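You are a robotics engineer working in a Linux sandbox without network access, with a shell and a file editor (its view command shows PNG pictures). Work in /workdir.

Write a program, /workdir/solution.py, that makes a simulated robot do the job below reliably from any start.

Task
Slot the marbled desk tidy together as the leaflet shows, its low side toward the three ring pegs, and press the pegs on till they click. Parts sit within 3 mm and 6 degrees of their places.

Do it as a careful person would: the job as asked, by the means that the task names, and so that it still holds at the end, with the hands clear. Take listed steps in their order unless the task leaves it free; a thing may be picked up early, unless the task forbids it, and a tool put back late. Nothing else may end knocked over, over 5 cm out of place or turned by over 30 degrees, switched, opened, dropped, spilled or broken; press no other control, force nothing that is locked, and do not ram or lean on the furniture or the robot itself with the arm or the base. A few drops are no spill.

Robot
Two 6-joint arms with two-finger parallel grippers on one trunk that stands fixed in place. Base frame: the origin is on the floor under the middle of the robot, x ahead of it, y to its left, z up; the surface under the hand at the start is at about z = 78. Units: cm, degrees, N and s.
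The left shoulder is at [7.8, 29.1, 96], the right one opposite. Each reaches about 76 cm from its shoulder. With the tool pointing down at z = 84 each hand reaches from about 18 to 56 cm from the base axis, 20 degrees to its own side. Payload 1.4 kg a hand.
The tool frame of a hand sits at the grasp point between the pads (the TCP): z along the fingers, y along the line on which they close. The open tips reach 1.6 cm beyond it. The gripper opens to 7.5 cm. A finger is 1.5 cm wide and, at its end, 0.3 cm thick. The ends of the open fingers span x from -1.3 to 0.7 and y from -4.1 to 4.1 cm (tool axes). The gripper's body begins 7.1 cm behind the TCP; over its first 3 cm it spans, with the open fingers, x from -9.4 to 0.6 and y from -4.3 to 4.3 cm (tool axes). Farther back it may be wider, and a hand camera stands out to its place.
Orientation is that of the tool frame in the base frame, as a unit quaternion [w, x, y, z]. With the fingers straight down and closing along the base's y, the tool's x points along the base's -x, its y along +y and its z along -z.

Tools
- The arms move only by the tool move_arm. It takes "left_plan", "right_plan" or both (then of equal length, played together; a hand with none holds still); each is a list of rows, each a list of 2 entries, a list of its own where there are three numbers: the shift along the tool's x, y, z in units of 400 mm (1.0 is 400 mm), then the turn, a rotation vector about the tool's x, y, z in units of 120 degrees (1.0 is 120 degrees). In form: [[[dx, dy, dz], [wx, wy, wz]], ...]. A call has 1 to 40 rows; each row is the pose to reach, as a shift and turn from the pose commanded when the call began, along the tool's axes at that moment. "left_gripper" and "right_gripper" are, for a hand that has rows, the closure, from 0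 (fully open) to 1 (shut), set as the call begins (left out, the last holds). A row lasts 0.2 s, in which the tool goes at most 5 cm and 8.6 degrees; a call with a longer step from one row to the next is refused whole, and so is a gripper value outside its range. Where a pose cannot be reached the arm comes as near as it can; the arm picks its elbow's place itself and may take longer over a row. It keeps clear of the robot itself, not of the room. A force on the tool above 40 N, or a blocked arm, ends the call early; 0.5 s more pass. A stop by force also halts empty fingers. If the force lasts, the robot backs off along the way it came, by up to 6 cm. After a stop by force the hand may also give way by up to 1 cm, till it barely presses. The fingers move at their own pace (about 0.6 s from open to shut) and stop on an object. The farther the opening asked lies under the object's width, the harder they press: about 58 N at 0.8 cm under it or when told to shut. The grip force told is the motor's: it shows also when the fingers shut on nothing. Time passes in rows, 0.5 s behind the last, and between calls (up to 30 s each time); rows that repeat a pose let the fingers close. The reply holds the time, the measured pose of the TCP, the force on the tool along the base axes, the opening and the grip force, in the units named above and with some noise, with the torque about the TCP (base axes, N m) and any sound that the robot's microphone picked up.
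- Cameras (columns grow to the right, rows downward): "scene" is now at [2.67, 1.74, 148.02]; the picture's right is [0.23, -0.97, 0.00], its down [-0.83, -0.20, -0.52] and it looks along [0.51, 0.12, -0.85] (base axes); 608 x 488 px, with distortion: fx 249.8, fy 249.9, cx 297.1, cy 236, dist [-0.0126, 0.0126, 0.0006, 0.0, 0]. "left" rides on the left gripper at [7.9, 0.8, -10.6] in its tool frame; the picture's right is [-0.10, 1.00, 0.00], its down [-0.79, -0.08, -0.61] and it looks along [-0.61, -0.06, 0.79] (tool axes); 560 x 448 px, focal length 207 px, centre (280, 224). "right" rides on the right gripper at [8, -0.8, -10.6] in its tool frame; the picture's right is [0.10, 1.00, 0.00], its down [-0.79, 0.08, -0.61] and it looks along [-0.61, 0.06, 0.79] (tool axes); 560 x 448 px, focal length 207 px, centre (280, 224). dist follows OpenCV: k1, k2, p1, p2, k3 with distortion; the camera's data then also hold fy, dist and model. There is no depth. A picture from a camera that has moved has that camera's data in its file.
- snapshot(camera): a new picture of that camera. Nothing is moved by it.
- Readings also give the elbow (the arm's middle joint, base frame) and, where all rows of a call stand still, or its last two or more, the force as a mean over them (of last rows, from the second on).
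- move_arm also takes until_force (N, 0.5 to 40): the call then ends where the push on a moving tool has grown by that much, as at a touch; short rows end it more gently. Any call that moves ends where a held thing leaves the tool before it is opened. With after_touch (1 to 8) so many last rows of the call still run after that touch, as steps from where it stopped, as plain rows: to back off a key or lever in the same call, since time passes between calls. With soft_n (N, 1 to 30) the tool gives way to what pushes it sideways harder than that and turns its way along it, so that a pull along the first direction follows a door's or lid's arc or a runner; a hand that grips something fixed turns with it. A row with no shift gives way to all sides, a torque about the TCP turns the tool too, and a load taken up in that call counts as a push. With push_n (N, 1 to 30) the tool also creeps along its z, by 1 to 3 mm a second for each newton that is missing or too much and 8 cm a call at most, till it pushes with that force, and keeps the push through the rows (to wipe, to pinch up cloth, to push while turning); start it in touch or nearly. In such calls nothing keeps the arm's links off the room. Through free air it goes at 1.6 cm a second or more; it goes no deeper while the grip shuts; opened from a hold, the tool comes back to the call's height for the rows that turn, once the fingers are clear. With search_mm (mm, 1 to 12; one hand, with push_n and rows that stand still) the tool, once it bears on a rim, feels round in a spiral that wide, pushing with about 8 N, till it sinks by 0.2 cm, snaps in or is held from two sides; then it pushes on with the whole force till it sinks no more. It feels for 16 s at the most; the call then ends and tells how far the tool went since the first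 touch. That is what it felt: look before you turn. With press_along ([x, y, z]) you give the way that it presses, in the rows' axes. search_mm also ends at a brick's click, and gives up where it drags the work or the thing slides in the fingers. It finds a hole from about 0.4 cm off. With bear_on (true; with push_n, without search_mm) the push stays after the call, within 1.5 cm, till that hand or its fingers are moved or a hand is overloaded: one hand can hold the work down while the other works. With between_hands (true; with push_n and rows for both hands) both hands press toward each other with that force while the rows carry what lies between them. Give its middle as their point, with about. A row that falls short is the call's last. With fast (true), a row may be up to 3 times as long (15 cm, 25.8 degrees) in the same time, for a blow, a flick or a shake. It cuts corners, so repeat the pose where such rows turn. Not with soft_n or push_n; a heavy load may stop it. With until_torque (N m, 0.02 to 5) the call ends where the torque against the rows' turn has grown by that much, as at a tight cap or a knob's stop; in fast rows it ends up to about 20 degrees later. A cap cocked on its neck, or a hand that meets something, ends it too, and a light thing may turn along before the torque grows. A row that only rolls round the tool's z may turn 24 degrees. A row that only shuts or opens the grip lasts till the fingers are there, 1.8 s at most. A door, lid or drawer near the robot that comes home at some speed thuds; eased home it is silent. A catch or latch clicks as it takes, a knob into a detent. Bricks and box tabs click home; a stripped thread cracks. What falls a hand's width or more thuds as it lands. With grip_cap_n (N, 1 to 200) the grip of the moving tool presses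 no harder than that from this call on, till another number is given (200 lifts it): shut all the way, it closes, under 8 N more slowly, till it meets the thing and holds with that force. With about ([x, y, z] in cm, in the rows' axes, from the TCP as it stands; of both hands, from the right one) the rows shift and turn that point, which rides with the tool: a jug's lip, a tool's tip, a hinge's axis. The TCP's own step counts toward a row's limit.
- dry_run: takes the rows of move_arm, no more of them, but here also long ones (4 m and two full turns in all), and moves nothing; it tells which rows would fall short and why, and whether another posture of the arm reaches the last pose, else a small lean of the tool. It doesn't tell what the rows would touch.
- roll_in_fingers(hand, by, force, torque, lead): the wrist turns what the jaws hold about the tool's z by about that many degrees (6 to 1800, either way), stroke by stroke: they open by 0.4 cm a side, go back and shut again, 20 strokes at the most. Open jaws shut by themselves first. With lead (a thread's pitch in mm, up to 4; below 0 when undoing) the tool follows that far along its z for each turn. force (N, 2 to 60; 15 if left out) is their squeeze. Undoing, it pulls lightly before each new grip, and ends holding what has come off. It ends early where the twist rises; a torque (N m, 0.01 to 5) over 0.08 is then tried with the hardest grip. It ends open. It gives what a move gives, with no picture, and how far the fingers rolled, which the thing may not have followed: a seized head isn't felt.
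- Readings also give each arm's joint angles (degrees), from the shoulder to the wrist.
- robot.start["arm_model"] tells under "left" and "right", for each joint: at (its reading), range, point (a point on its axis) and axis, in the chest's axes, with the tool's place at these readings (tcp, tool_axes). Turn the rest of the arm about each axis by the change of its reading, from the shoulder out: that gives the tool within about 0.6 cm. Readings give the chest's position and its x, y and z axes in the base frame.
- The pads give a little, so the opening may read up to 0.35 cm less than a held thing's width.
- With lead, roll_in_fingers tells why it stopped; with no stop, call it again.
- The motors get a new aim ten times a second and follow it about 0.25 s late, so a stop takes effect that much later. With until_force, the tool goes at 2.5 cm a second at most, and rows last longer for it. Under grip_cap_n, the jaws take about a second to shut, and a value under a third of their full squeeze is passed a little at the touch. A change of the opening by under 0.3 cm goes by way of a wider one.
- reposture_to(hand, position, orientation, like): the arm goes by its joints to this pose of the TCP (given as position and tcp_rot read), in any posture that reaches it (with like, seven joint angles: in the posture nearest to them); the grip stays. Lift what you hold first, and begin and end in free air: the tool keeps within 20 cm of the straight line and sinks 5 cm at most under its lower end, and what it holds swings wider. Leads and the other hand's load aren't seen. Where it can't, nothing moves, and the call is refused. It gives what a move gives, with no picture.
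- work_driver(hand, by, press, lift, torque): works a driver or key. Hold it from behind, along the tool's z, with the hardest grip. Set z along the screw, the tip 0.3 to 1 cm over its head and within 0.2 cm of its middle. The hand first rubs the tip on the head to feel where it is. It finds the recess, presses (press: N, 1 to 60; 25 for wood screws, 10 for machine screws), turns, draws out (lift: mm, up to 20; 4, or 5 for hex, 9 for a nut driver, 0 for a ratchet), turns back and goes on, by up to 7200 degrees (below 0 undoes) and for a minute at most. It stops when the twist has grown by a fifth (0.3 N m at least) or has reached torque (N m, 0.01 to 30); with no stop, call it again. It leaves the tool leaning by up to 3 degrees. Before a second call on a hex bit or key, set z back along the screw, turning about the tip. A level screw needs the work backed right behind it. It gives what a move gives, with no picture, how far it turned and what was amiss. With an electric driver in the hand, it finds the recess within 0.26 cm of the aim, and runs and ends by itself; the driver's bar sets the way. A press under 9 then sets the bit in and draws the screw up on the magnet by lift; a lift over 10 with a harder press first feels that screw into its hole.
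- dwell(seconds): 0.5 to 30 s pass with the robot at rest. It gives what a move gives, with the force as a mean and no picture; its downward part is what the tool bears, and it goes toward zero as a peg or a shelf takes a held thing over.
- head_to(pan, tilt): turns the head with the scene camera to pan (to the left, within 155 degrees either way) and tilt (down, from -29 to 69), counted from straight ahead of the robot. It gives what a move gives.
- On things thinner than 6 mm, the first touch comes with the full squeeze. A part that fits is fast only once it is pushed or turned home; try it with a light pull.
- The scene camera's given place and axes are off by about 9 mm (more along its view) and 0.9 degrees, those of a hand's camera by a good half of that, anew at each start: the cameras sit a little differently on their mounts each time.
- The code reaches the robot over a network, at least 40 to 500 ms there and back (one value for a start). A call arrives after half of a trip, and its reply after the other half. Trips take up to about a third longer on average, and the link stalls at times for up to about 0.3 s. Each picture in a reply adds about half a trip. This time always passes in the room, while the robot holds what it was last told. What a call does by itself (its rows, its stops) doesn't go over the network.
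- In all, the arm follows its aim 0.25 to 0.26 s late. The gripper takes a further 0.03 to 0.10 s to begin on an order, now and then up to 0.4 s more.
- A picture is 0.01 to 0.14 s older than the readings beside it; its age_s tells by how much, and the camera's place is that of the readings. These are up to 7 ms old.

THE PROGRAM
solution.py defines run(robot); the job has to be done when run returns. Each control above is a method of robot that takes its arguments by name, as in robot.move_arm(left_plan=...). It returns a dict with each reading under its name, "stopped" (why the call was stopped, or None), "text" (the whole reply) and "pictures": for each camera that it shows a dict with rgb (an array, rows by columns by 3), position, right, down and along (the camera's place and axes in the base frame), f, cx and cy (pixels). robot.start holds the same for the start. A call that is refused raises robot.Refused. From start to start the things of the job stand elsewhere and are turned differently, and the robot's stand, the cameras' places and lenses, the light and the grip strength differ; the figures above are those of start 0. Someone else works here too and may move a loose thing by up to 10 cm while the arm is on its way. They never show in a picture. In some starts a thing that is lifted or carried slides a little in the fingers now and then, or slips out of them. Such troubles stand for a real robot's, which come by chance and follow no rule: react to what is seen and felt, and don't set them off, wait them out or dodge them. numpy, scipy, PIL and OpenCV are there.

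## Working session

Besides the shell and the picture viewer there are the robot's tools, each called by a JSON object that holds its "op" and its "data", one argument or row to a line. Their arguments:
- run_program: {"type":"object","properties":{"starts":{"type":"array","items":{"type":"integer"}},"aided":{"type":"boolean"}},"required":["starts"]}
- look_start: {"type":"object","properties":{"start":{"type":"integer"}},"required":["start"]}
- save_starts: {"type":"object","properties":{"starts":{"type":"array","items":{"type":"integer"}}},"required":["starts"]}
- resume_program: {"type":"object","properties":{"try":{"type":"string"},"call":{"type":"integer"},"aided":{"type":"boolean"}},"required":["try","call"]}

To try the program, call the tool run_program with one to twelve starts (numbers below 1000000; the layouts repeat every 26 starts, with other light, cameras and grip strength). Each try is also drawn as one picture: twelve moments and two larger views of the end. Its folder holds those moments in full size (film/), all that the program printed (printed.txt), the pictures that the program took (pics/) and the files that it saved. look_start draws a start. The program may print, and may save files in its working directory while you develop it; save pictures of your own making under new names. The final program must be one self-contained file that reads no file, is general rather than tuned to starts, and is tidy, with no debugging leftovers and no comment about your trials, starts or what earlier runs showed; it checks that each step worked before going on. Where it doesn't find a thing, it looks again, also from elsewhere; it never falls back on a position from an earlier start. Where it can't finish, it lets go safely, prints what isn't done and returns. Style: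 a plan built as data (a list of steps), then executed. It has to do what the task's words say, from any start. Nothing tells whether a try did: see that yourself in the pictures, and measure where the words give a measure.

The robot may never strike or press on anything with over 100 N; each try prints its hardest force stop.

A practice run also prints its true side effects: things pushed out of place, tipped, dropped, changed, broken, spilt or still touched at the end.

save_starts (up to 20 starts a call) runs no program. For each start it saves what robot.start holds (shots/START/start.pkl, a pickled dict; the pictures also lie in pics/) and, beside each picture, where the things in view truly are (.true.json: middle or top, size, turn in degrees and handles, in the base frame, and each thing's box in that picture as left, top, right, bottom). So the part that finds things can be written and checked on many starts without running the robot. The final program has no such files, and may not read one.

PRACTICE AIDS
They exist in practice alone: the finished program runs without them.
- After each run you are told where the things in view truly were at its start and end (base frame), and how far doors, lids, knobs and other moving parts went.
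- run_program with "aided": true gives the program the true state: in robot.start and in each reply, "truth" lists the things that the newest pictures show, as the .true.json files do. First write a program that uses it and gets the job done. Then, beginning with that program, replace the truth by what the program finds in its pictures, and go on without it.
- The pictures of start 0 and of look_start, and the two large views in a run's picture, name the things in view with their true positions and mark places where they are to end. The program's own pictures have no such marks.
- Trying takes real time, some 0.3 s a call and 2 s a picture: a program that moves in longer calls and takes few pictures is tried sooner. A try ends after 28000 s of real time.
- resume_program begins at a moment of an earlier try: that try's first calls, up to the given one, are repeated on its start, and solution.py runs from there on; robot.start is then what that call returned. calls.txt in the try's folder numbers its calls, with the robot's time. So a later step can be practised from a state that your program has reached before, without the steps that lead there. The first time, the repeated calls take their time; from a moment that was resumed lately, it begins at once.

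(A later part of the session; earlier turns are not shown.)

{"op": "run_program", "data": {
  "starts": [223,224,225,227,232,234,235,236,239,240,242,248]
}}

```text
start 223: the program ran to its end; ended at 877 s after 632 calls; force stops 0; side effects: none; picture: runs/041_start223/film.png
truly, at the start (base frame, cm): tidy base middle [46.4, 18.7, 79.1], turned -106.0 degrees; long panel middle [49.6, -16.1, 81.7], turned 1.0 degrees; long panel middle [49.8, -24.9, 82.5], turned 1.0 degrees; long panel middle [49.4, -7.3, 83.2], turned 1.0 degrees; cross panel middle [49.3, -2.9, 83.1], turned 1.0 degrees; cross panel middle [49.5, -11.7, 83.1], turned 1.0 degrees; cross panel middle [49.7, -20.5, 83.1], turned -179.0 degrees; cross panel middle [49.9, -29.3, 83.1], turned 1.0 degrees; ring peg middle [58.3, -12.3, 80.0], turned 130.0 degrees; ring peg middle [35.9, -16.0, 79.1], turned -139.0 degrees; ring peg middle [36.2, -32.3, 79.1], turned 151.0 degrees; panel board middle [49.7, -18.7, 79.4], turned -89.0 degrees
truly, at the end (base frame, cm): tidy base middle [48.2, 14.0, 79.1], turned -138.0 degrees; long panel middle [46.2, 16.2, 81.7], turned 42.0 degrees; long panel middle [49.0, 13.0, 82.5], turned 42.0 degrees; long panel middle [51.9, 10.0, 83.2], turned 42.0 degrees; cross panel middle [50.7, 14.5, 83.8], turned -47.0 degrees; cross panel middle [44.1, 8.6, 83.8], turned -48.0 degrees; cross panel middle [47.4, 11.6, 83.8], turned -47.0 degrees; cross panel middle [53.9, 17.5, 83.8], turned -47.0 degrees; ring peg middle [40.8, 15.5, 80.7], turned 114.0 degrees; ring peg middle [44.1, 18.5, 80.7], turned -129.0 degrees; ring peg middle [47.3, 21.5, 80.8], turned 159.0 degrees; panel board middle [49.9, -18.9, 79.4], turned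 -89.0 degrees
The desk tidy is built.

start 224: the program ran to its end; ended at 739 s after 505 calls; force stops 0; side effects: none; picture: runs/041_start224/film.png
truly, at the start (base frame, cm): tidy base middle [45.7, 33.4, 79.1], turned 13.0 degrees; long panel middle [48.5, -0.9, 81.7], turned 0.0 degrees; long panel middle [48.5, -9.7, 82.5], turned 0.0 degrees; long panel middle [48.5, 7.9, 83.2], turned 0.0 degrees; cross panel middle [48.5, 12.3, 83.1], turned 0.0 degrees; cross panel middle [48.5, 3.5, 83.1], turned 0.0 degrees; cross panel middle [48.5, -5.3, 83.1], turned 180.0 degrees; cross panel middle [48.5, -14.1, 83.1], turned 0.0 degrees; ring peg middle [40.5, -16.6, 80.0], turned 149.0 degrees; ring peg middle [59.8, -14.9, 79.1], turned 58.0 degrees; ring peg middle [36.9, 9.2, 79.1], turned -44.0 degrees; panel board middle [48.5, -3.5, 79.4], turned -90.0 degrees; dial middle [62.5, -56.0, 82.8], turned to 0.0 degrees (shut 0.0, open 355.0); kitchen timer middle [62.5, -56.0, 79.7], turned -90.0 degrees; heart charm middle [70.1, 11.1, 78.5], turned -90.0 degrees; rose charm middle [71.5, 16.5, 78.5], turned -90.0 degrees
truly, at the end (base frame, cm): tidy base middle [47.9, 29.7, 79.1], turned -118.0 degrees; long panel middle [45.3, 31.2, 81.7], turned 61.0 degrees; long panel middle [49.0, 29.2, 82.5], turned 61.0 degrees; long panel middle [52.7, 27.2, 83.2], turned 62.0 degrees; cross panel middle [50.1, 31.1, 83.8], turned -29.0 degrees; cross panel middle [45.8, 23.4, 83.8], turned -29.0 degrees; cross panel middle [48.0, 27.2, 83.8], turned -29.0 degrees; cross panel middle [52.2, 35.0, 83.8], turned -28.0 degrees; ring peg middle [44.6, 36.5, 80.7], turned 174.0 degrees; ring peg middle [42.5, 32.6, 80.7], turned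 65.0 degrees; ring peg middle [40.4, 28.8, 80.7], turned -40.0 degrees; dial middle [62.5, -56.0, 82.8], turned to 0.0 degrees (shut 0.0, open 355.0); panel board middle [48.5, -3.4, 79.4], turned -90.0 degrees; kitchen timer middle [62.5, -56.0, 79.7], turned -90.0 degrees; bottle top middle [65.2, 44.9, 79.1], turned -67.0 degrees; leaflet middle [47.9, 66.5, 91.3], turned -94.0 degrees
truly, parts that move: dial turns from 0 (shut) to 355 (open) degrees: 0 at the start, 0 to 0 on the way, 0 at the end
The desk tidy is built.

start 225: the program ran to its end; ended at 1062 s after 674 calls; force stops 1, the hardest at 40 N; side effects: none; picture: runs/041_start225/film.png
truly, at the start (base frame, cm): tidy base middle [51.3, 10.6, 79.1], turned 160.0 degrees; long panel middle [50.0, -19.4, 81.7], turned 1.0 degrees; long panel middle [50.2, -28.2, 82.5], turned 1.0 degrees; long panel middle [49.8, -10.6, 83.2], turned 1.0 degrees; cross panel middle [49.7, -6.2, 83.1], turned 1.0 degrees; cross panel middle [49.9, -15.0, 83.1], turned 1.0 degrees; cross panel middle [50.1, -23.8, 83.1], turned -179.0 degrees; cross panel middle [50.3, -32.6, 83.1], turned 1.0 degrees; ring peg middle [36.9, -22.4, 79.1], turned 82.0 degrees; ring peg middle [59.1, -22.7, 80.0], turned 12.0 degrees; ring peg middle [37.6, -30.5, 79.1], turned 0.0 degrees; panel board middle [50.1, -22.0, 79.4], turned -89.0 degrees
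truly, at the end (base frame, cm): tidy base middle [48.4, 10.8, 79.1], turned -143.0 degrees; long panel middle [46.7, 13.1, 81.7], turned 37.0 degrees; long panel middle [49.2, 9.8, 82.5], turned 37.0 degrees; long panel middle [51.7, 6.4, 83.2], turned 37.0 degrees; cross panel middle [51.0, 11.1, 83.8], turned -53.0 degrees; cross panel middle [43.9, 5.8, 83.8], turned -53.0 degrees; cross panel middle [47.4, 8.4, 83.8], turned -53.0 degrees; cross panel middle [54.5, 13.7, 83.8], turned -53.0 degrees; ring peg middle [41.3, 13.0, 80.7], turned 90.0 degrees; ring peg middle [44.8, 15.6, 80.7], turned 28.0 degrees; ring peg middle [48.3, 18.3, 80.7], turned 23.0 degrees; panel board middle [50.1, -22.0, 79.4], turned -89.0 degrees
  the left arm was stopped (stopped in row 2 (left hand): the force on the tool passed its limit at 40 N (the readings are from after the stop); the commanded pose is now the measured one)
The desk tidy is built.

start 227: the program ran to its end; ended at 914 s after 553 calls; force stops 0; side effects: none; picture: runs/041_start227/film.png
truly, at the start (base frame, cm): tidy base middle [41.1, 39.8, 79.1], turned 57.0 degrees; long panel middle [42.7, 4.0, 81.7], turned -3.0 degrees; long panel middle [42.3, -4.8, 82.5], turned -3.0 degrees; long panel middle [43.2, 12.8, 83.2], turned -3.0 degrees; cross panel middle [43.4, 17.2, 83.1], turned -3.0 degrees; cross panel middle [43.0, 8.4, 83.1], turned -3.0 degrees; cross panel middle [42.5, -0.4, 83.1], turned 177.0 degrees; cross panel middle [42.1, -9.2, 83.1], turned -3.0 degrees; ring peg middle [31.1, 2.2, 78.8], turned 89.0 degrees; ring peg middle [54.1, 4.2, 79.1], turned -83.0 degrees; ring peg middle [38.5, -15.2, 80.0], turned 13.0 degrees; panel board middle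 [42.6, 1.4, 79.4], turned -93.0 degrees; dial middle [57.5, -51.0, 82.8], turned to 0.0 degrees (shut 0.0, open 355.0); kitchen timer middle [57.5, -51.0, 79.7], turned -90.0 degrees; heart charm middle [65.1, 16.1, 78.5], turned -90.0 degrees; rose charm middle [66.5, 21.5, 78.5], turned -90.0 degrees
truly, at the end (base frame, cm): tidy base middle [43.7, 34.2, 79.1], turned -111.0 degrees; long panel middle [41.0, 35.2, 81.7], turned 69.0 degrees; long panel middle [44.9, 33.7, 82.5], turned 69.0 degrees; long panel middle [48.8, 32.3, 83.2], turned 69.0 degrees; cross panel middle [45.7, 35.8, 83.8], turned -21.0 degrees; cross panel middle [42.6, 27.6, 83.8], turned -21.0 degrees; cross panel middle [44.1, 31.7, 83.8], turned -21.0 degrees; cross panel middle [47.3, 39.9, 83.8], turned -21.0 degrees; ring peg middle [39.6, 40.5, 80.8], turned 59.0 degrees; ring peg middle [38.0, 36.4, 80.7], turned -78.0 degrees; ring peg middle [36.5, 32.3, 80.7], turned 45.0 degrees; dial middle [57.5, -51.0, 82.8], turned to 0.0 degrees (shut 0.0, open 355.0); kitchen timer middle [57.5, -51.0, 79.7], turned -90.0 degrees; panel board middle [42.6, 1.4, 79.4], turned -93.0 degrees; kitchen scale tare button middle [63.9, -52.0, 79.9], slid to -0.0 (shut 0.0, open 0.2); bottle top middle [60.2, 49.9, 79.1], turned -67.0 degrees
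truly, parts that move: dial turns from 0 (shut) to 355 (open) degrees: 0 at the start, 0 to 0 on the way, 0 at the end; kitchen scale tare button slides from 0 (shut) to 2 (open) mm: -0 at the start, -0 to -0 on the way, -0 at the end
The desk tidy is built.

start 232: the program ran to its end; ended at 926 s after 642 calls; force stops 0; side effects: none; picture: runs/041_start232/film.png
truly, at the start (base frame, cm): tidy base middle [46.9, 29.0, 79.1], turned 151.0 degrees; long panel middle [47.8, -6.5, 81.7], turned 0.0 degrees; long panel middle [47.7, -15.3, 82.5], turned 0.0 degrees; long panel middle [47.9, 2.3, 83.2], turned 0.0 degrees; cross panel middle [47.9, 6.7, 83.1], turned 0.0 degrees; cross panel middle [47.8, -2.1, 83.1], turned 0.0 degrees; cross panel middle [47.8, -10.9, 83.1], turned 180.0 degrees; cross panel middle [47.7, -19.7, 83.1], turned 0.0 degrees; ring peg middle [59.1, -23.0, 78.8], turned -95.0 degrees; ring peg middle [59.2, -5.3, 79.1], turned -149.0 degrees; ring peg middle [35.1, -12.5, 79.1], turned 129.0 degrees; panel board middle [47.8, -9.1, 79.4], turned -90.0 degrees; dial middle [62.5, -61.0, 82.8], turned to 0.0 degrees (shut 0.0, open 355.0); kitchen timer middle [62.5, -61.0, 79.7], turned -90.0 degrees
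truly, at the end (base frame, cm): tidy base middle [46.7, 23.9, 79.1], turned -126.0 degrees; long panel middle [44.3, 25.7, 81.7], turned 54.0 degrees; long panel middle [47.7, 23.2, 82.5], turned 54.0 degrees; long panel middle [51.1, 20.7, 83.2], turned 54.0 degrees; cross panel middle [49.0, 24.9, 83.8], turned -36.0 degrees; cross panel middle [43.8, 17.9, 83.8], turned -36.0 degrees; cross panel middle [46.4, 21.4, 83.8], turned -36.0 degrees; cross panel middle [51.6, 28.5, 83.8], turned -36.0 degrees; ring peg middle [44.4, 31.1, 80.7], turned 22.0 degrees; ring peg middle [41.8, 27.6, 80.7], turned -130.0 degrees; ring peg middle [39.2, 24.0, 80.7], turned 148.0 degrees; panel board middle [47.8, -9.1, 79.4], turned -90.0 degrees; dial middle [62.5, -61.0, 82.8], turned to 0.0 degrees (shut 0.0, open 355.0); kitchen timer middle [62.5, -61.0, 79.7], turned -90.0 degrees
truly, parts that move: dial turns from 0 (shut) to 355 (open) degrees: 0 at the start, 0 to 0 on the way, 0 at the end
  the left arm fell short
The desk tidy is built.

start 234: the program ran to its end; ended at 673 s after 435 calls; force stops 0; side effects: none; picture: runs/041_start234/film.png
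truly, at the start (base frame, cm): tidy base middle [48.3, 28.7, 79.2], turned 139.0 degrees; long panel middle [43.5, -0.9, 81.7], turned 0.0 degrees; long panel middle [43.5, -9.7, 82.5], turned 0.0 degrees; long panel middle [43.5, 7.9, 83.2], turned 0.0 degrees; cross panel middle [43.5, 12.3, 83.1], turned 0.0 degrees; cross panel middle [43.5, 3.5, 83.1], turned 0.0 degrees; cross panel middle [43.5, -5.3, 83.1], turned 180.0 degrees; cross panel middle [43.5, -14.1, 83.1], turned 0.0 degrees; ring peg middle [54.5, -8.5, 79.1], turned 50.0 degrees; ring peg middle [31.8, -10.1, 79.1], turned -11.0 degrees; ring peg middle [30.0, -15.4, 79.1], turned 154.0 degrees; panel board middle [43.5, -3.5, 79.4], turned -90.0 degrees; heart charm middle [65.1, 11.1, 78.5], turned -90.0 degrees; rose charm middle [66.5, 16.5, 78.5], turned -90.0 degrees
truly, at the end (base frame, cm): tidy base middle [42.8, 29.7, 79.1], turned -120.0 degrees; long panel middle [40.2, 31.2, 81.7], turned 60.0 degrees; long panel middle [43.8, 29.1, 82.5], turned 60.0 degrees; long panel middle [47.5, 27.0, 83.2], turned 60.0 degrees; cross panel middle [45.0, 31.0, 83.8], turned -30.0 degrees; cross panel middle [40.5, 23.4, 83.8], turned -30.0 degrees; cross panel middle [42.8, 27.2, 83.8], turned -30.0 degrees; cross panel middle [47.1, 34.7, 83.8], turned -30.0 degrees; ring peg middle [39.7, 36.6, 80.7], turned 35.0 degrees; ring peg middle [37.5, 32.8, 80.8], turned 19.0 degrees; ring peg middle [35.3, 29.0, 80.7], turned -172.0 degrees; dial middle [57.5, -56.0, 82.8], turned to 0.0 degrees (shut 0.0, open 355.0); kitchen timer middle [57.5, -56.0, 79.7], turned -90.0 degrees; panel board middle [43.5, -3.4, 79.4], turned -90.0 degrees; bottle top middle [60.2, 44.9, 79.1], turned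 -67.0 degrees; steel beaker middle [69.5, -38.2, 81.5], turned -90.0 degrees
truly, parts that move: dial turns from 0 (shut) to 355 (open) degrees: 0 at the start, 0 to 0 on the way, 0 at the end
The desk tidy is built.

start 235: the program ran to its end; ended at 706 s after 468 calls; force stops 0; side effects: none; picture: runs/041_start235/film.png
truly, at the start (base frame, cm): tidy base middle [43.1, 31.8, 79.1], turned 73.0 degrees; long panel middle [43.5, -0.9, 81.7], turned 0.0 degrees; long panel middle [43.5, -9.7, 82.5], turned 0.0 degrees; long panel middle [43.5, 7.9, 83.2], turned 0.0 degrees; cross panel middle [43.5, 12.3, 83.1], turned 0.0 degrees; cross panel middle [43.5, 3.5, 83.1], turned 0.0 degrees; cross panel middle [43.5, -5.3, 83.1], turned 180.0 degrees; cross panel middle [43.5, -14.1, 83.1], turned 0.0 degrees; ring peg middle [31.6, -7.7, 79.1], turned 142.0 degrees; ring peg middle [51.4, -21.0, 80.0], turned -79.0 degrees; ring peg middle [37.7, -19.1, 80.0], turned -90.0 degrees; panel board middle [43.5, -3.5, 79.4], turned -90.0 degrees; dial middle [57.5, -56.0, 82.8], turned to 0.0 degrees (shut 0.0, open 355.0); kitchen timer middle [57.5, -56.0, 79.7], turned -90.0 degrees; heart charm middle [65.1, 11.1, 78.5], turned -90.0 degrees; rose charm middle [66.5, 16.5, 78.5], turned -90.0 degrees
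truly, at the end (base frame, cm): tidy base middle [42.3, 29.7, 79.1], turned -117.0 degrees; long panel middle [39.7, 31.1, 81.7], turned 63.0 degrees; long panel middle [43.4, 29.1, 82.5], turned 63.0 degrees; long panel middle [47.2, 27.2, 83.2], turned 63.0 degrees; cross panel middle [44.5, 31.1, 83.8], turned -27.0 degrees; cross panel middle [40.4, 23.3, 83.8], turned -27.0 degrees; cross panel middle [42.4, 27.1, 83.8], turned -27.0 degrees; cross panel middle [46.5, 35.0, 83.8], turned -27.0 degrees; ring peg middle [34.9, 28.6, 80.7], turned 171.0 degrees; ring peg middle [36.9, 32.5, 80.7], turned -55.0 degrees; ring peg middle [38.9, 36.4, 80.7], turned -59.0 degrees; dial middle [57.5, -56.0, 82.8], turned to 0.0 degrees (shut 0.0, open 355.0); kitchen timer middle [57.5, -56.0, 79.7], turned -90.0 degrees; panel board middle [43.5, -3.5, 79.4], turned -90.0 degrees; bottle top middle [60.2, 44.9, 79.1], turned -67.0 degrees; kitchen scale tare button middle [63.9, -57.0, 79.9], slid to -0.0 (shut 0.0, open 0.2)
truly, parts that move: dial turns from 0 (shut) to 355 (open) degrees: 0 at the start, 0 to 0 on the way, 0 at the end; kitchen scale tare button slides from 0 (shut) to 2 (open) mm: -0 at the start, -0 to -0 on the way, -0 at the end
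The desk tidy is built.

start 236: the program ran to its end; ended at 957 s after 645 calls; force stops 0; side effects: none; picture: runs/041_start236/film.png
truly, at the start (base frame, cm): tidy base middle [47.4, 19.5, 79.1], turned 25.0 degrees; long panel middle [49.7, -13.0, 81.7], turned -2.0 degrees; long panel middle [49.4, -21.8, 82.5], turned -2.0 degrees; long panel middle [49.9, -4.2, 83.2], turned -2.0 degrees; cross panel middle [50.0, 0.2, 83.1], turned -2.0 degrees; cross panel middle [49.8, -8.6, 83.1], turned -2.0 degrees; cross panel middle [49.5, -17.4, 83.1], turned 178.0 degrees; cross panel middle [49.3, -26.2, 83.1], turned -2.0 degrees; ring peg middle [36.7, -10.3, 79.1], turned 159.0 degrees; ring peg middle [34.9, -27.9, 79.1], turned -51.0 degrees; ring peg middle [57.4, -29.8, 80.0], turned -73.0 degrees; panel board middle [49.6, -15.6, 79.4], turned -92.0 degrees
truly, at the end (base frame, cm): tidy base middle [49.5, 17.7, 79.1], turned -134.0 degrees; long panel middle [47.4, 19.8, 81.7], turned 46.0 degrees; long panel middle [50.4, 16.8, 82.5], turned 46.0 degrees; long panel middle [53.4, 13.9, 83.2], turned 46.0 degrees; cross panel middle [51.9, 18.4, 83.8], turned -44.0 degrees; cross panel middle [45.8, 12.1, 83.8], turned -44.0 degrees; cross panel middle [48.9, 15.3, 83.8], turned -44.0 degrees; cross panel middle [55.0, 21.6, 83.8], turned -44.0 degrees; ring peg middle [42.0, 18.8, 80.7], turned 169.0 degrees; ring peg middle [45.1, 22.0, 80.7], turned -46.0 degrees; ring peg middle [48.2, 25.1, 80.7], turned -36.0 degrees; panel board middle [49.6, -15.6, 79.4], turned -92.0 degrees
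The desk tidy is built.

start 239: the program ran to its end; ended at 1024 s after 598 calls; force stops 0; side effects: none; picture: runs/041_start239/film.png
truly, at the start (base frame, cm): tidy base middle [46.4, 24.6, 79.1], turned 101.0 degrees; long panel middle [48.5, -10.9, 81.7], turned 0.0 degrees; long panel middle [48.5, -19.7, 82.5], turned 0.0 degrees; long panel middle [48.5, -2.1, 83.2], turned 0.0 degrees; cross panel middle [48.5, 2.3, 83.1], turned 0.0 degrees; cross panel middle [48.5, -6.5, 83.1], turned 0.0 degrees; cross panel middle [48.5, -15.3, 83.1], turned 180.0 degrees; cross panel middle [48.5, -24.1, 83.1], turned 0.0 degrees; ring peg middle [59.7, -18.8, 79.1], turned 34.0 degrees; ring peg middle [37.0, -18.8, 79.1], turned 142.0 degrees; ring peg middle [51.4, -27.4, 80.0], turned -76.0 degrees; panel board middle [48.5, -13.5, 79.4], turned -90.0 degrees
truly, at the end (base frame, cm): tidy base middle [47.5, 19.7, 79.1], turned -132.0 degrees; long panel middle [45.3, 21.7, 81.7], turned 48.0 degrees; long panel middle [48.4, 18.9, 82.5], turned 48.0 degrees; long panel middle [51.5, 16.1, 83.2], turned 48.0 degrees; cross panel middle [49.9, 20.5, 83.8], turned -42.0 degrees; cross panel middle [44.0, 14.0, 83.8], turned -42.0 degrees; cross panel middle [46.9, 17.2, 83.8], turned -42.0 degrees; cross panel middle [52.8, 23.8, 83.8], turned -42.0 degrees; ring peg middle [45.9, 27.1, 80.7], turned 63.0 degrees; ring peg middle [42.9, 23.8, 80.7], turned 159.0 degrees; ring peg middle [40.0, 20.5, 80.7], turned -39.0 degrees; panel board middle [48.5, -13.5, 79.4], turned -90.0 degrees; bottle top middle [65.2, 34.9, 79.1], turned -67.0 degrees
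The desk tidy is built.

start 240: the program ran to its end; ended at 1068 s after 709 calls; force stops 0; side effects: none; picture: runs/041_start240/film.png
truly, at the start (base frame, cm): tidy base middle [49.6, 13.5, 79.1], turned -26.0 degrees; long panel middle [47.3, -18.5, 81.7], turned -3.0 degrees; long panel middle [46.9, -27.2, 82.5], turned -3.0 degrees; long panel middle [47.7, -9.7, 83.2], turned -3.0 degrees; cross panel middle [47.9, -5.3, 83.1], turned -3.0 degrees; cross panel middle [47.5, -14.1, 83.1], turned -3.0 degrees; cross panel middle [47.1, -22.9, 83.1], turned 177.0 degrees; cross panel middle [46.7, -31.6, 83.1], turned -3.0 degrees; ring peg middle [43.6, -35.3, 80.0], turned -8.0 degrees; ring peg middle [59.6, -22.9, 79.1], turned 110.0 degrees; ring peg middle [37.7, -32.3, 80.0], turned 175.0 degrees; panel board middle [47.2, -21.1, 79.4], turned -93.0 degrees
truly, at the end (base frame, cm): tidy base middle [47.7, 11.9, 79.1], turned -142.0 degrees; long panel middle [45.8, 14.2, 81.7], turned 38.0 degrees; long panel middle [48.4, 10.9, 82.5], turned 38.0 degrees; long panel middle [51.1, 7.6, 83.2], turned 38.0 degrees; cross panel middle [50.2, 12.3, 83.8], turned -52.0 degrees; cross panel middle [43.3, 6.8, 83.8], turned -52.0 degrees; cross panel middle [46.7, 9.5, 83.8], turned -52.0 degrees; cross panel middle [53.6, 15.0, 83.8], turned -51.0 degrees; ring peg middle [40.4, 14.0, 80.7], turned -27.0 degrees; ring peg middle [43.9, 16.7, 80.7], turned 106.0 degrees; ring peg middle [47.3, 19.4, 80.7], turned -179.0 degrees; panel board middle [47.2, -21.4, 79.4], turned -93.0 degrees
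  the orange peg is not where it was
The desk tidy is built.

start 242: the program ran to its end; ended at 1028 s after 762 calls; force stops 0; side effects: none; picture: runs/041_start242/film.png
truly, at the start (base frame, cm): tidy base middle [45.3, 12.4, 79.1], turned 113.0 degrees; long panel middle [42.4, -19.1, 81.7], turned 2.0 degrees; long panel middle [42.7, -27.9, 82.5], turned 2.0 degrees; long panel middle [42.0, -10.3, 83.2], turned 2.0 degrees; cross panel middle [41.9, -5.9, 83.1], turned 2.0 degrees; cross panel middle [42.2, -14.7, 83.1], turned 2.0 degrees; cross panel middle [42.5, -23.5, 83.1], turned -178.0 degrees; cross panel middle [42.8, -32.3, 83.1], turned 2.0 degrees; ring peg middle [54.1, -13.2, 79.1], turned 105.0 degrees; ring peg middle [34.4, -24.4, 80.0], turned 125.0 degrees; ring peg middle [50.9, -21.9, 80.0], turned -45.0 degrees; panel board middle [42.5, -21.7, 79.4], turned -88.0 degrees; baking paper middle [68.0, -29.1, 78.2], its own corners [[55.7, -12.6, 78.5], [55.7, -45.6, 78.0], [80.2, -45.7, 78.2], [80.2, -12.7, 78.6]], 100% lying open; heart charm middle [65.1, -3.9, 78.5], turned -90.0 degrees; rose charm middle [66.5, 1.5, 78.5], turned -90.0 degrees
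truly, at the end (base frame, cm): tidy base middle [41.8, 11.5, 79.1], turned -148.0 degrees; long panel middle [40.2, 14.0, 81.7], turned 32.0 degrees; long panel middle [42.5, 10.4, 82.5], turned 32.0 degrees; long panel middle [44.7, 6.9, 83.2], turned 32.0 degrees; cross panel middle [44.4, 11.6, 83.8], turned -58.0 degrees; cross panel middle [36.9, 6.9, 83.8], turned -58.0 degrees; cross panel middle [40.6, 9.2, 83.8], turned -58.0 degrees; cross panel middle [48.1, 14.0, 83.8], turned -57.0 degrees; ring peg middle [42.2, 19.0, 80.8], turned 97.0 degrees; ring peg middle [38.5, 16.6, 80.7], turned 133.0 degrees; ring peg middle [34.8, 14.2, 80.7], turned -23.0 degrees; panel board middle [42.5, -21.6, 79.4], turned -88.0 degrees; bottle top middle [60.2, 29.9, 79.1], turned -67.0 degrees; rose charm middle [66.5, 1.5, 78.5], turned -90.0 degrees; heart charm middle [65.1, -3.9, 78.5], turned -90.0 degrees; baking paper middle [68.0, -29.1, 78.2], its own corners [[55.7, -12.6, 78.5], [55.7, -45.6, 78.0], [80.2, -45.7, 78.2], [80.2, -12.7, 78.6]], 100% lying open
  the blue panel does not sit in its groove
  the blue panel does not sit in its groove
The desk tidy is built.

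start 248: the program ran to its end; ended at 931 s after 629 calls; force stops 0; side effects: none; picture: runs/041_start248/film.png
truly, at the start (base frame, cm): tidy base middle [42.4, 21.8, 79.1], turned 167.0 degrees; long panel middle [44.3, -9.1, 81.7], turned 2.0 degrees; long panel middle [44.6, -17.8, 82.5], turned 2.0 degrees; long panel middle [44.0, -0.3, 83.2], turned 2.0 degrees; cross panel middle [43.8, 4.1, 83.1], turned 2.0 degrees; cross panel middle [44.1, -4.7, 83.1], turned 2.0 degrees; cross panel middle [44.4, -13.4, 83.1], turned -178.0 degrees; cross panel middle [44.7, -22.2, 83.1], turned 2.0 degrees; ring peg middle [31.7, -7.0, 79.1], turned 50.0 degrees; ring peg middle [55.4, -13.7, 78.9], turned -84.0 degrees; ring peg middle [30.5, -20.0, 79.1], turned -75.0 degrees; panel board middle [44.3, -11.6, 79.4], turned -88.0 degrees; dial middle [57.5, -66.0, 82.8], turned to 0.0 degrees (shut 0.0, open 355.0); kitchen timer middle [57.5, -66.0, 79.7], turned -90.0 degrees
truly, at the end (base frame, cm): tidy base middle [42.3, 21.1, 79.1], turned -130.0 degrees; long panel middle [40.0, 23.0, 81.7], turned 50.0 degrees; long panel middle [43.2, 20.4, 82.5], turned 50.0 degrees; long panel middle [46.5, 17.7, 83.2], turned 50.0 degrees; cross panel middle [44.7, 22.1, 83.8], turned -40.0 degrees; cross panel middle [39.1, 15.3, 83.8], turned -40.0 degrees; cross panel middle [41.9, 18.7, 83.8], turned -40.0 degrees; cross panel middle [47.5, 25.5, 83.8], turned -39.0 degrees; ring peg middle [34.8, 21.6, 80.8], turned 68.0 degrees; ring peg middle [37.6, 25.0, 80.7], turned 20.0 degrees; ring peg middle [40.4, 28.4, 80.7], turned -52.0 degrees; panel board middle [44.4, -11.7, 79.4], turned -88.0 degrees; bottle top middle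 [60.2, 34.9, 79.1], turned -67.0 degrees; dial middle [57.5, -66.0, 82.8], turned to 0.0 degrees (shut 0.0, open 355.0); bottle top middle [60.2, 38.7, 79.1], turned -90.0 degrees; kitchen timer middle [57.5, -66.0, 79.7], turned -90.0 degrees
truly, parts that move: dial turns from 0 (shut) to 355 (open) degrees: 0 at the start, 0 to 0 on the way, 0 at the end
  the left arm fell short
The desk tidy is built.
```

```bash
cd /workdir; ls runs/041_start223 runs/041_start223/film | head -40; python3 dev/final.py /tmp/final_check.py; cmp /tmp/final_check.py solution.py && echo "solution.py == final build"; for s in 223 224 225 227 232 234 235 236 239 240 242 248; do echo "== $s: $(cat runs/041_start$s/printed.txt | tr '\n' '|' | cut -c1-400)"; done; head -5 runs/041_start223/calls.txt | cut -c1-300
```

```text
runs/041_start223:
calls.txt
film
film.png
pics
printed.txt
solution.py

runs/041_start223/film:
00_0s.png
01_43s.png
02_84s.png
03_109s.png
04_159s.png
05_230s.png
06_320s.png
07_449s.png
08_623s.png
09_703s.png
10_786s.png
11_877s.png
never read: []
never called: ['run']
long lines: 0 max 120 total 2091
solution.py == final build
== 223: The desk tidy is built.|
== 224: The desk tidy is built.|
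== 225:   the left arm was stopped (stopped in row 2 (left hand): the force on the tool passed its limit at 40 N (the readings are from after the stop); the commanded pose is now the measured one)|The desk tidy is built.|
== 227: The desk tidy is built.|
== 232:   the left arm fell short|The desk tidy is built.|
== 234: The desk tidy is built.|
== 235: The desk tidy is built.|
== 236: The desk tidy is built.|
== 239: The desk tidy is built.|
== 240:   the orange peg is not where it was|The desk tidy is built.|
== 242:   the blue panel does not sit in its groove|  the blue panel does not sit in its groove|The desk tidy is built.|
== 248:   the left arm fell short|The desk tidy is built.|
1 2.3 s move_arm
2 2.4 s snapshot
3 5.5 s snapshot
4 12.6 s move_arm
5 12.7 s snapshot
```

View /workdir/runs/041_start242/film.png

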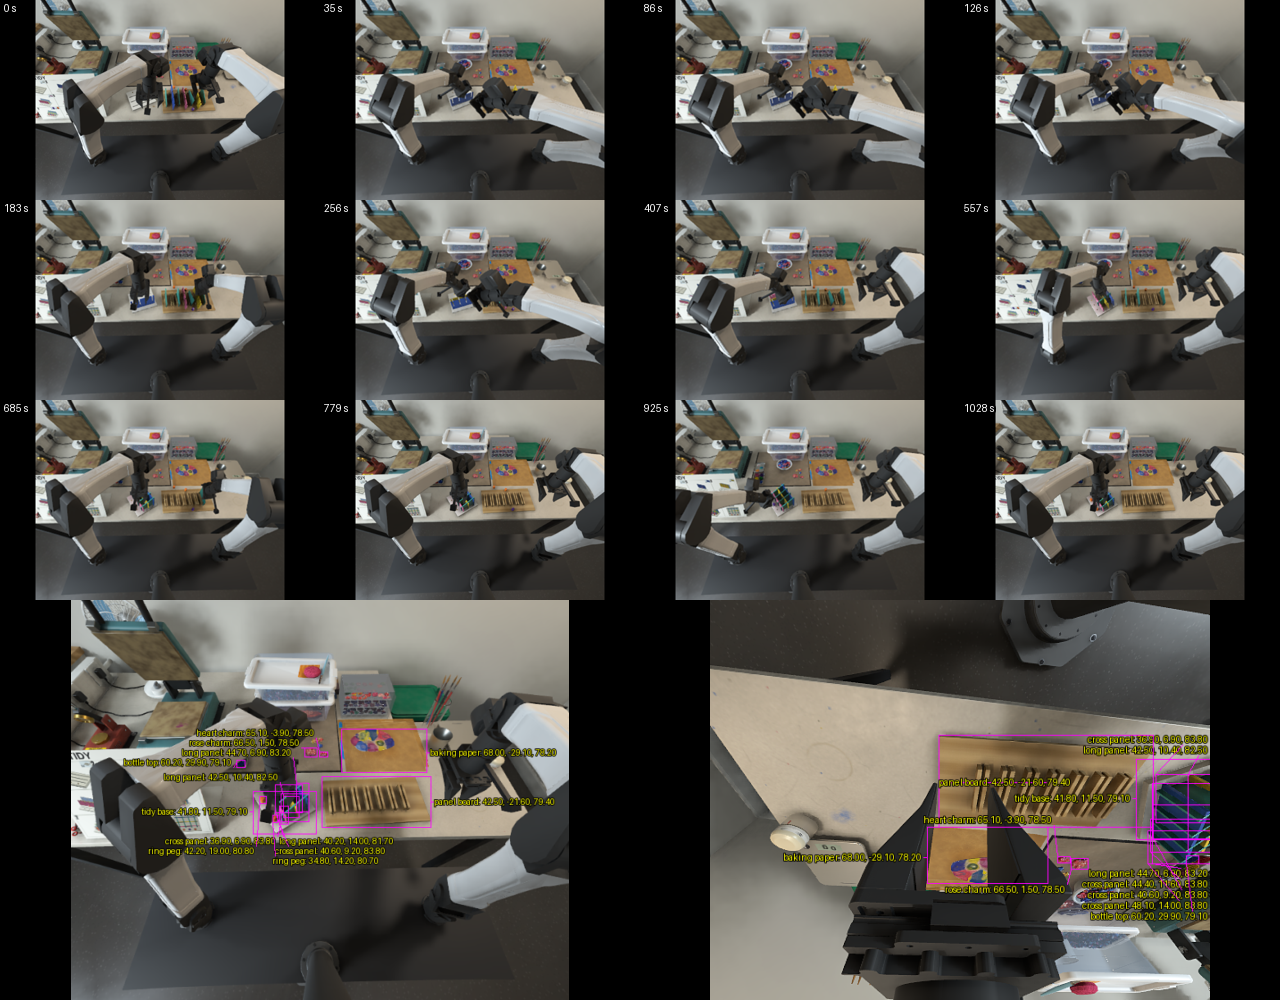

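```bash
cd /workdir; cat > /tmp/chk.py <<'E'
import numpy as np
D={
223:((48.2,14.0,79.1,-138),[(46.2,16.2,81.7,42),(49.0,13.0,82.5,42),(51.9,10.0,83.2,42)],[(50.7,14.5,83.8,-47),(44.1,8.6,83.8,-48),(47.4,11.6,83.8,-47),(53.9,17.5,83.8,-47)],[(40.8,15.5,80.7),(44.1,18.5,80.7),(47.3,21.5,80.8)]),
224:((47.9,29.7,79.1,-118),[(45.3,31.2,81.7,61),(49.0,29.2,82.5,61),(52.7,27.2,83.2,62)],[(50.1,31.1,83.8,-29),(45.8,23.4,83.8,-29),(48.0,27.2,83.8,-29),(52.2,35.0,83.8,-28)],[(44.6,36.5,80.7),(42.5,32.6,80.7),(40.4,28.8,80.7)]),
225:((48.4,10.8,79.1,-143),[(46.7,13.1,81.7,37),(49.2,9.8,82.5,37),(51.7,6.4,83.2,37)],[(51.0,11.1,83.8,-53),(43.9,5.8,83.8,-53),(47.4,8.4,83.8,-53),(54.5,13.7,83.8,-53)],[(41.3,13.0,80.7),(44.8,15.6,80.7),(48.3,18.3,80.7)]),
227:((43.7,34.2,79.1,-111),[(41.0,35.2,81.7,69),(44.9,33.7,82.5,69),(48.8,32.3,83.2,69)],[(45.7,35.8,83.8,-21),(42.6,27.6,83.8,-21),(44.1,31.7,83.8,-21),(47.3,39.9,83.8,-21)],[(39.6,40.5,80.8),(38.0,36.4,80.7),(36.5,32.3,80.7)]),
232:((46.7,23.9,79.1,-126),[(44.3,25.7,81.7,54),(47.7,23.2,82.5,54),(51.1,20.7,83.2,54)],[(49.0,24.9,83.8,-36),(43.8,17.9,83.8,-36),(46.4,21.4,83.8,-36),(51.6,28.5,83.8,-36)],[(44.4,31.1,80.7),(41.8,27.6,80.7),(39.2,24.0,80.7)]),
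234:((42.8,29.7,79.1,-120),[(40.2,31.2,81.7,60),(43.8,29.1,82.5,60),(47.5,27.0,83.2,60)],[(45.0,31.0,83.8,-30),(40.5,23.4,83.8,-30),(42.8,27.2,83.8,-30),(47.1,34.7,83.8,-30)],[(39.7,36.6,80.7),(37.5,32.8,80.8),(35.3,29.0,80.7)]),
235:((42.3,29.7,79.1,-117),[(39.7,31.1,81.7,63),(43.4,29.1,82.5,63),(47.2,27.2,83.2,63)],[(44.5,31.1,83.8,-27),(40.4,23.3,83.8,-27),(42.4,27.1,83.8,-27),(46.5,35.0,83.8,-27)],[(34.9,28.6,80.7),(36.9,32.5,80.7),(38.9,36.4,80.7)]),
236:((49.5,17.7,79.1,-134),[(47.4,19.8,81.7,46),(50.4,16.8,82.5,46),(53.4,13.9,83.2,46)],[(51.9,18.4,83.8,-44),(45.8,12.1,83.8,-44),(48.9,15.3,83.8,-44),(55.0,21.6,83.8,-44)],[(42.0,18.8,80.7),(45.1,22.0,80.7),(48.2,25.1,80.7)]),
239:((47.5,19.7,79.1,-132),[(45.3,21.7,81.7,48),(48.4,18.9,82.5,48),(51.5,16.1,83.2,48)],[(49.9,20.5,83.8,-42),(44.0,14.0,83.8,-42),(46.9,17.2,83.8,-42),(52.8,23.8,83.8,-42)],[(45.9,27.1,80.7),(42.9,23.8,80.7),(40.0,20.5,80.7)]),
240:((47.7,11.9,79.1,-142),[(45.8,14.2,81.7,38),(48.4,10.9,82.5,38),(51.1,7.6,83.2,38)],[(50.2,12.3,83.8,-52),(43.3,6.8,83.8,-52),(46.7,9.5,83.8,-52),(53.6,15.0,83.8,-51)],[(40.4,14.0,80.7),(43.9,16.7,80.7),(47.3,19.4,80.7)]),
242:((41.8,11.5,79.1,-148),[(40.2,14.0,81.7,32),(42.5,10.4,82.5,32),(44.7,6.9,83.2,32)],[(44.4,11.6,83.8,-58),(36.9,6.9,83.8,-58),(40.6,9.2,83.8,-58),(48.1,14.0,83.8,-57)],[(42.2,19.0,80.8),(38.5,16.6,80.7),(34.8,14.2,80.7)]),
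248:((42.3,21.1,79.1,-130),[(40.0,23.0,81.7,50),(43.2,20.4,82.5,50),(46.5,17.7,83.2,50)],[(44.7,22.1,83.8,-40),(39.1,15.3,83.8,-40),(41.9,18.7,83.8,-40),(47.5,25.5,83.8,-39)],[(34.8,21.6,80.8),(37.6,25.0,80.7),(40.4,28.4,80.7)]),
}
w=lambda a:(a+180)%360-180
for s,(b,L,C,P) in D.items():
    a=np.radians(b[3]); R=np.array([[np.cos(a),np.sin(a)],[-np.sin(a),np.cos(a)]])
    loc=lambda p:R@(np.array(p[:2])-b[:2])
    e=[];t=[]
    for p,y,z in zip(L,(-3,1.2,5.4),(81.75,82.5,83.25)):
        e.append(np.linalg.norm(np.r_[loc(p)-(0,y),p[2]-z])); t.append(abs(w(p[3]-b[3]-180)))
    xs=[]
    for p in C:
        l=loc(p); x=min((-6.6,-2.2,2.2,6.6),key=lambda x:abs(x-l[0])); xs.append(x)
        e.append(np.linalg.norm(np.r_[l-(x,1.2),p[2]-83.8])); t.append(abs(w(p[3]-b[3]-90)))
    ps=[]
    for p in P:
        l=loc(p); x=min((-4.4,0,4.4),key=lambda x:abs(x-l[0])); ps.append(x)
        e.append(np.linalg.norm(np.r_[l-(x,-6.2),p[2]-80.75]))
    print(s,'worst mm %.1f'%(10*max(e)),'worst deg',max(t),'slots',sorted(xs),'studs',ps)
E
python3 /tmp/chk.py; for s in 223 224 225 227 232 234 235 236 239 240 242 248; do echo "$s snaps: $(grep -ci snap' ' runs/041_start$s/calls.txt) $(cut -d' ' -f4- runs/041_start$s/calls.txt | sort | uniq -c | tr '\n' ' ' | cut -c1-250)"; done
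```

```text
223 worst mm 1.7 worst deg 1 slots [-6.6, -2.2, 2.2, 6.6] studs [4.4, 0, -4.4]
224 worst mm 1.5 worst deg 1 slots [-6.6, -2.2, 2.2, 6.6] studs [-4.4, 0, 4.4]
225 worst mm 2.1 worst deg 0 slots [-6.6, -2.2, 2.2, 6.6] studs [4.4, 0, -4.4]
227 worst mm 1.7 worst deg 0 slots [-6.6, -2.2, 2.2, 6.6] studs [-4.4, 0, 4.4]
232 worst mm 1.4 worst deg 0 slots [-6.6, -2.2, 2.2, 6.6] studs [-4.4, 0, 4.4]
234 worst mm 1.2 worst deg 0 slots [-6.6, -2.2, 2.2, 6.6] studs [-4.4, 0, 4.4]
235 worst mm 1.4 worst deg 0 slots [-6.6, -2.2, 2.2, 6.6] studs [4.4, 0, -4.4]
236 worst mm 1.4 worst deg 0 slots [-6.6, -2.2, 2.2, 6.6] studs [4.4, 0, -4.4]
239 worst mm 1.1 worst deg 0 slots [-6.6, -2.2, 2.2, 6.6] studs [-4.4, 0, 4.4]
240 worst mm 1.2 worst deg 1 slots [-6.6, -2.2, 2.2, 6.6] studs [4.4, 0, -4.4]
242 worst mm 2.3 worst deg 1 slots [-6.6, -2.2, 2.2, 6.6] studs [-4.4, 0, 4.4]
248 worst mm 1.5 worst deg 1 slots [-6.6, -2.2, 2.2, 6.6] studs [4.4, 0, -4.4]
223 snaps: 0      20 dry_run     381 move_arm     231 snapshot 
224 snaps: 0      13 dry_run     300 move_arm     192 snapshot 
225 snaps: 0      23 dry_run     404 move_arm     247 snapshot 
227 snaps: 0      22 dry_run     325 move_arm     206 snapshot 
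232 snaps: 0      34 dry_run     381 move_arm     227 snapshot 
234 snaps: 0      10 dry_run     254 move_arm     171 snapshot 
235 snaps: 0      13 dry_run     274 move_arm     181 snapshot 
236 snaps: 0      19 dry_run     392 move_arm     234 snapshot 
239 snaps: 0      19 dry_run     355 move_arm     224 snapshot 
240 snaps: 0      24 dry_run     431 move_arm     254 snapshot 
242 snaps: 0      22 dry_run     459 move_arm     281 snapshot 
248 snaps: 0      28 dry_run     373 move_arm     228 snapshot 
```

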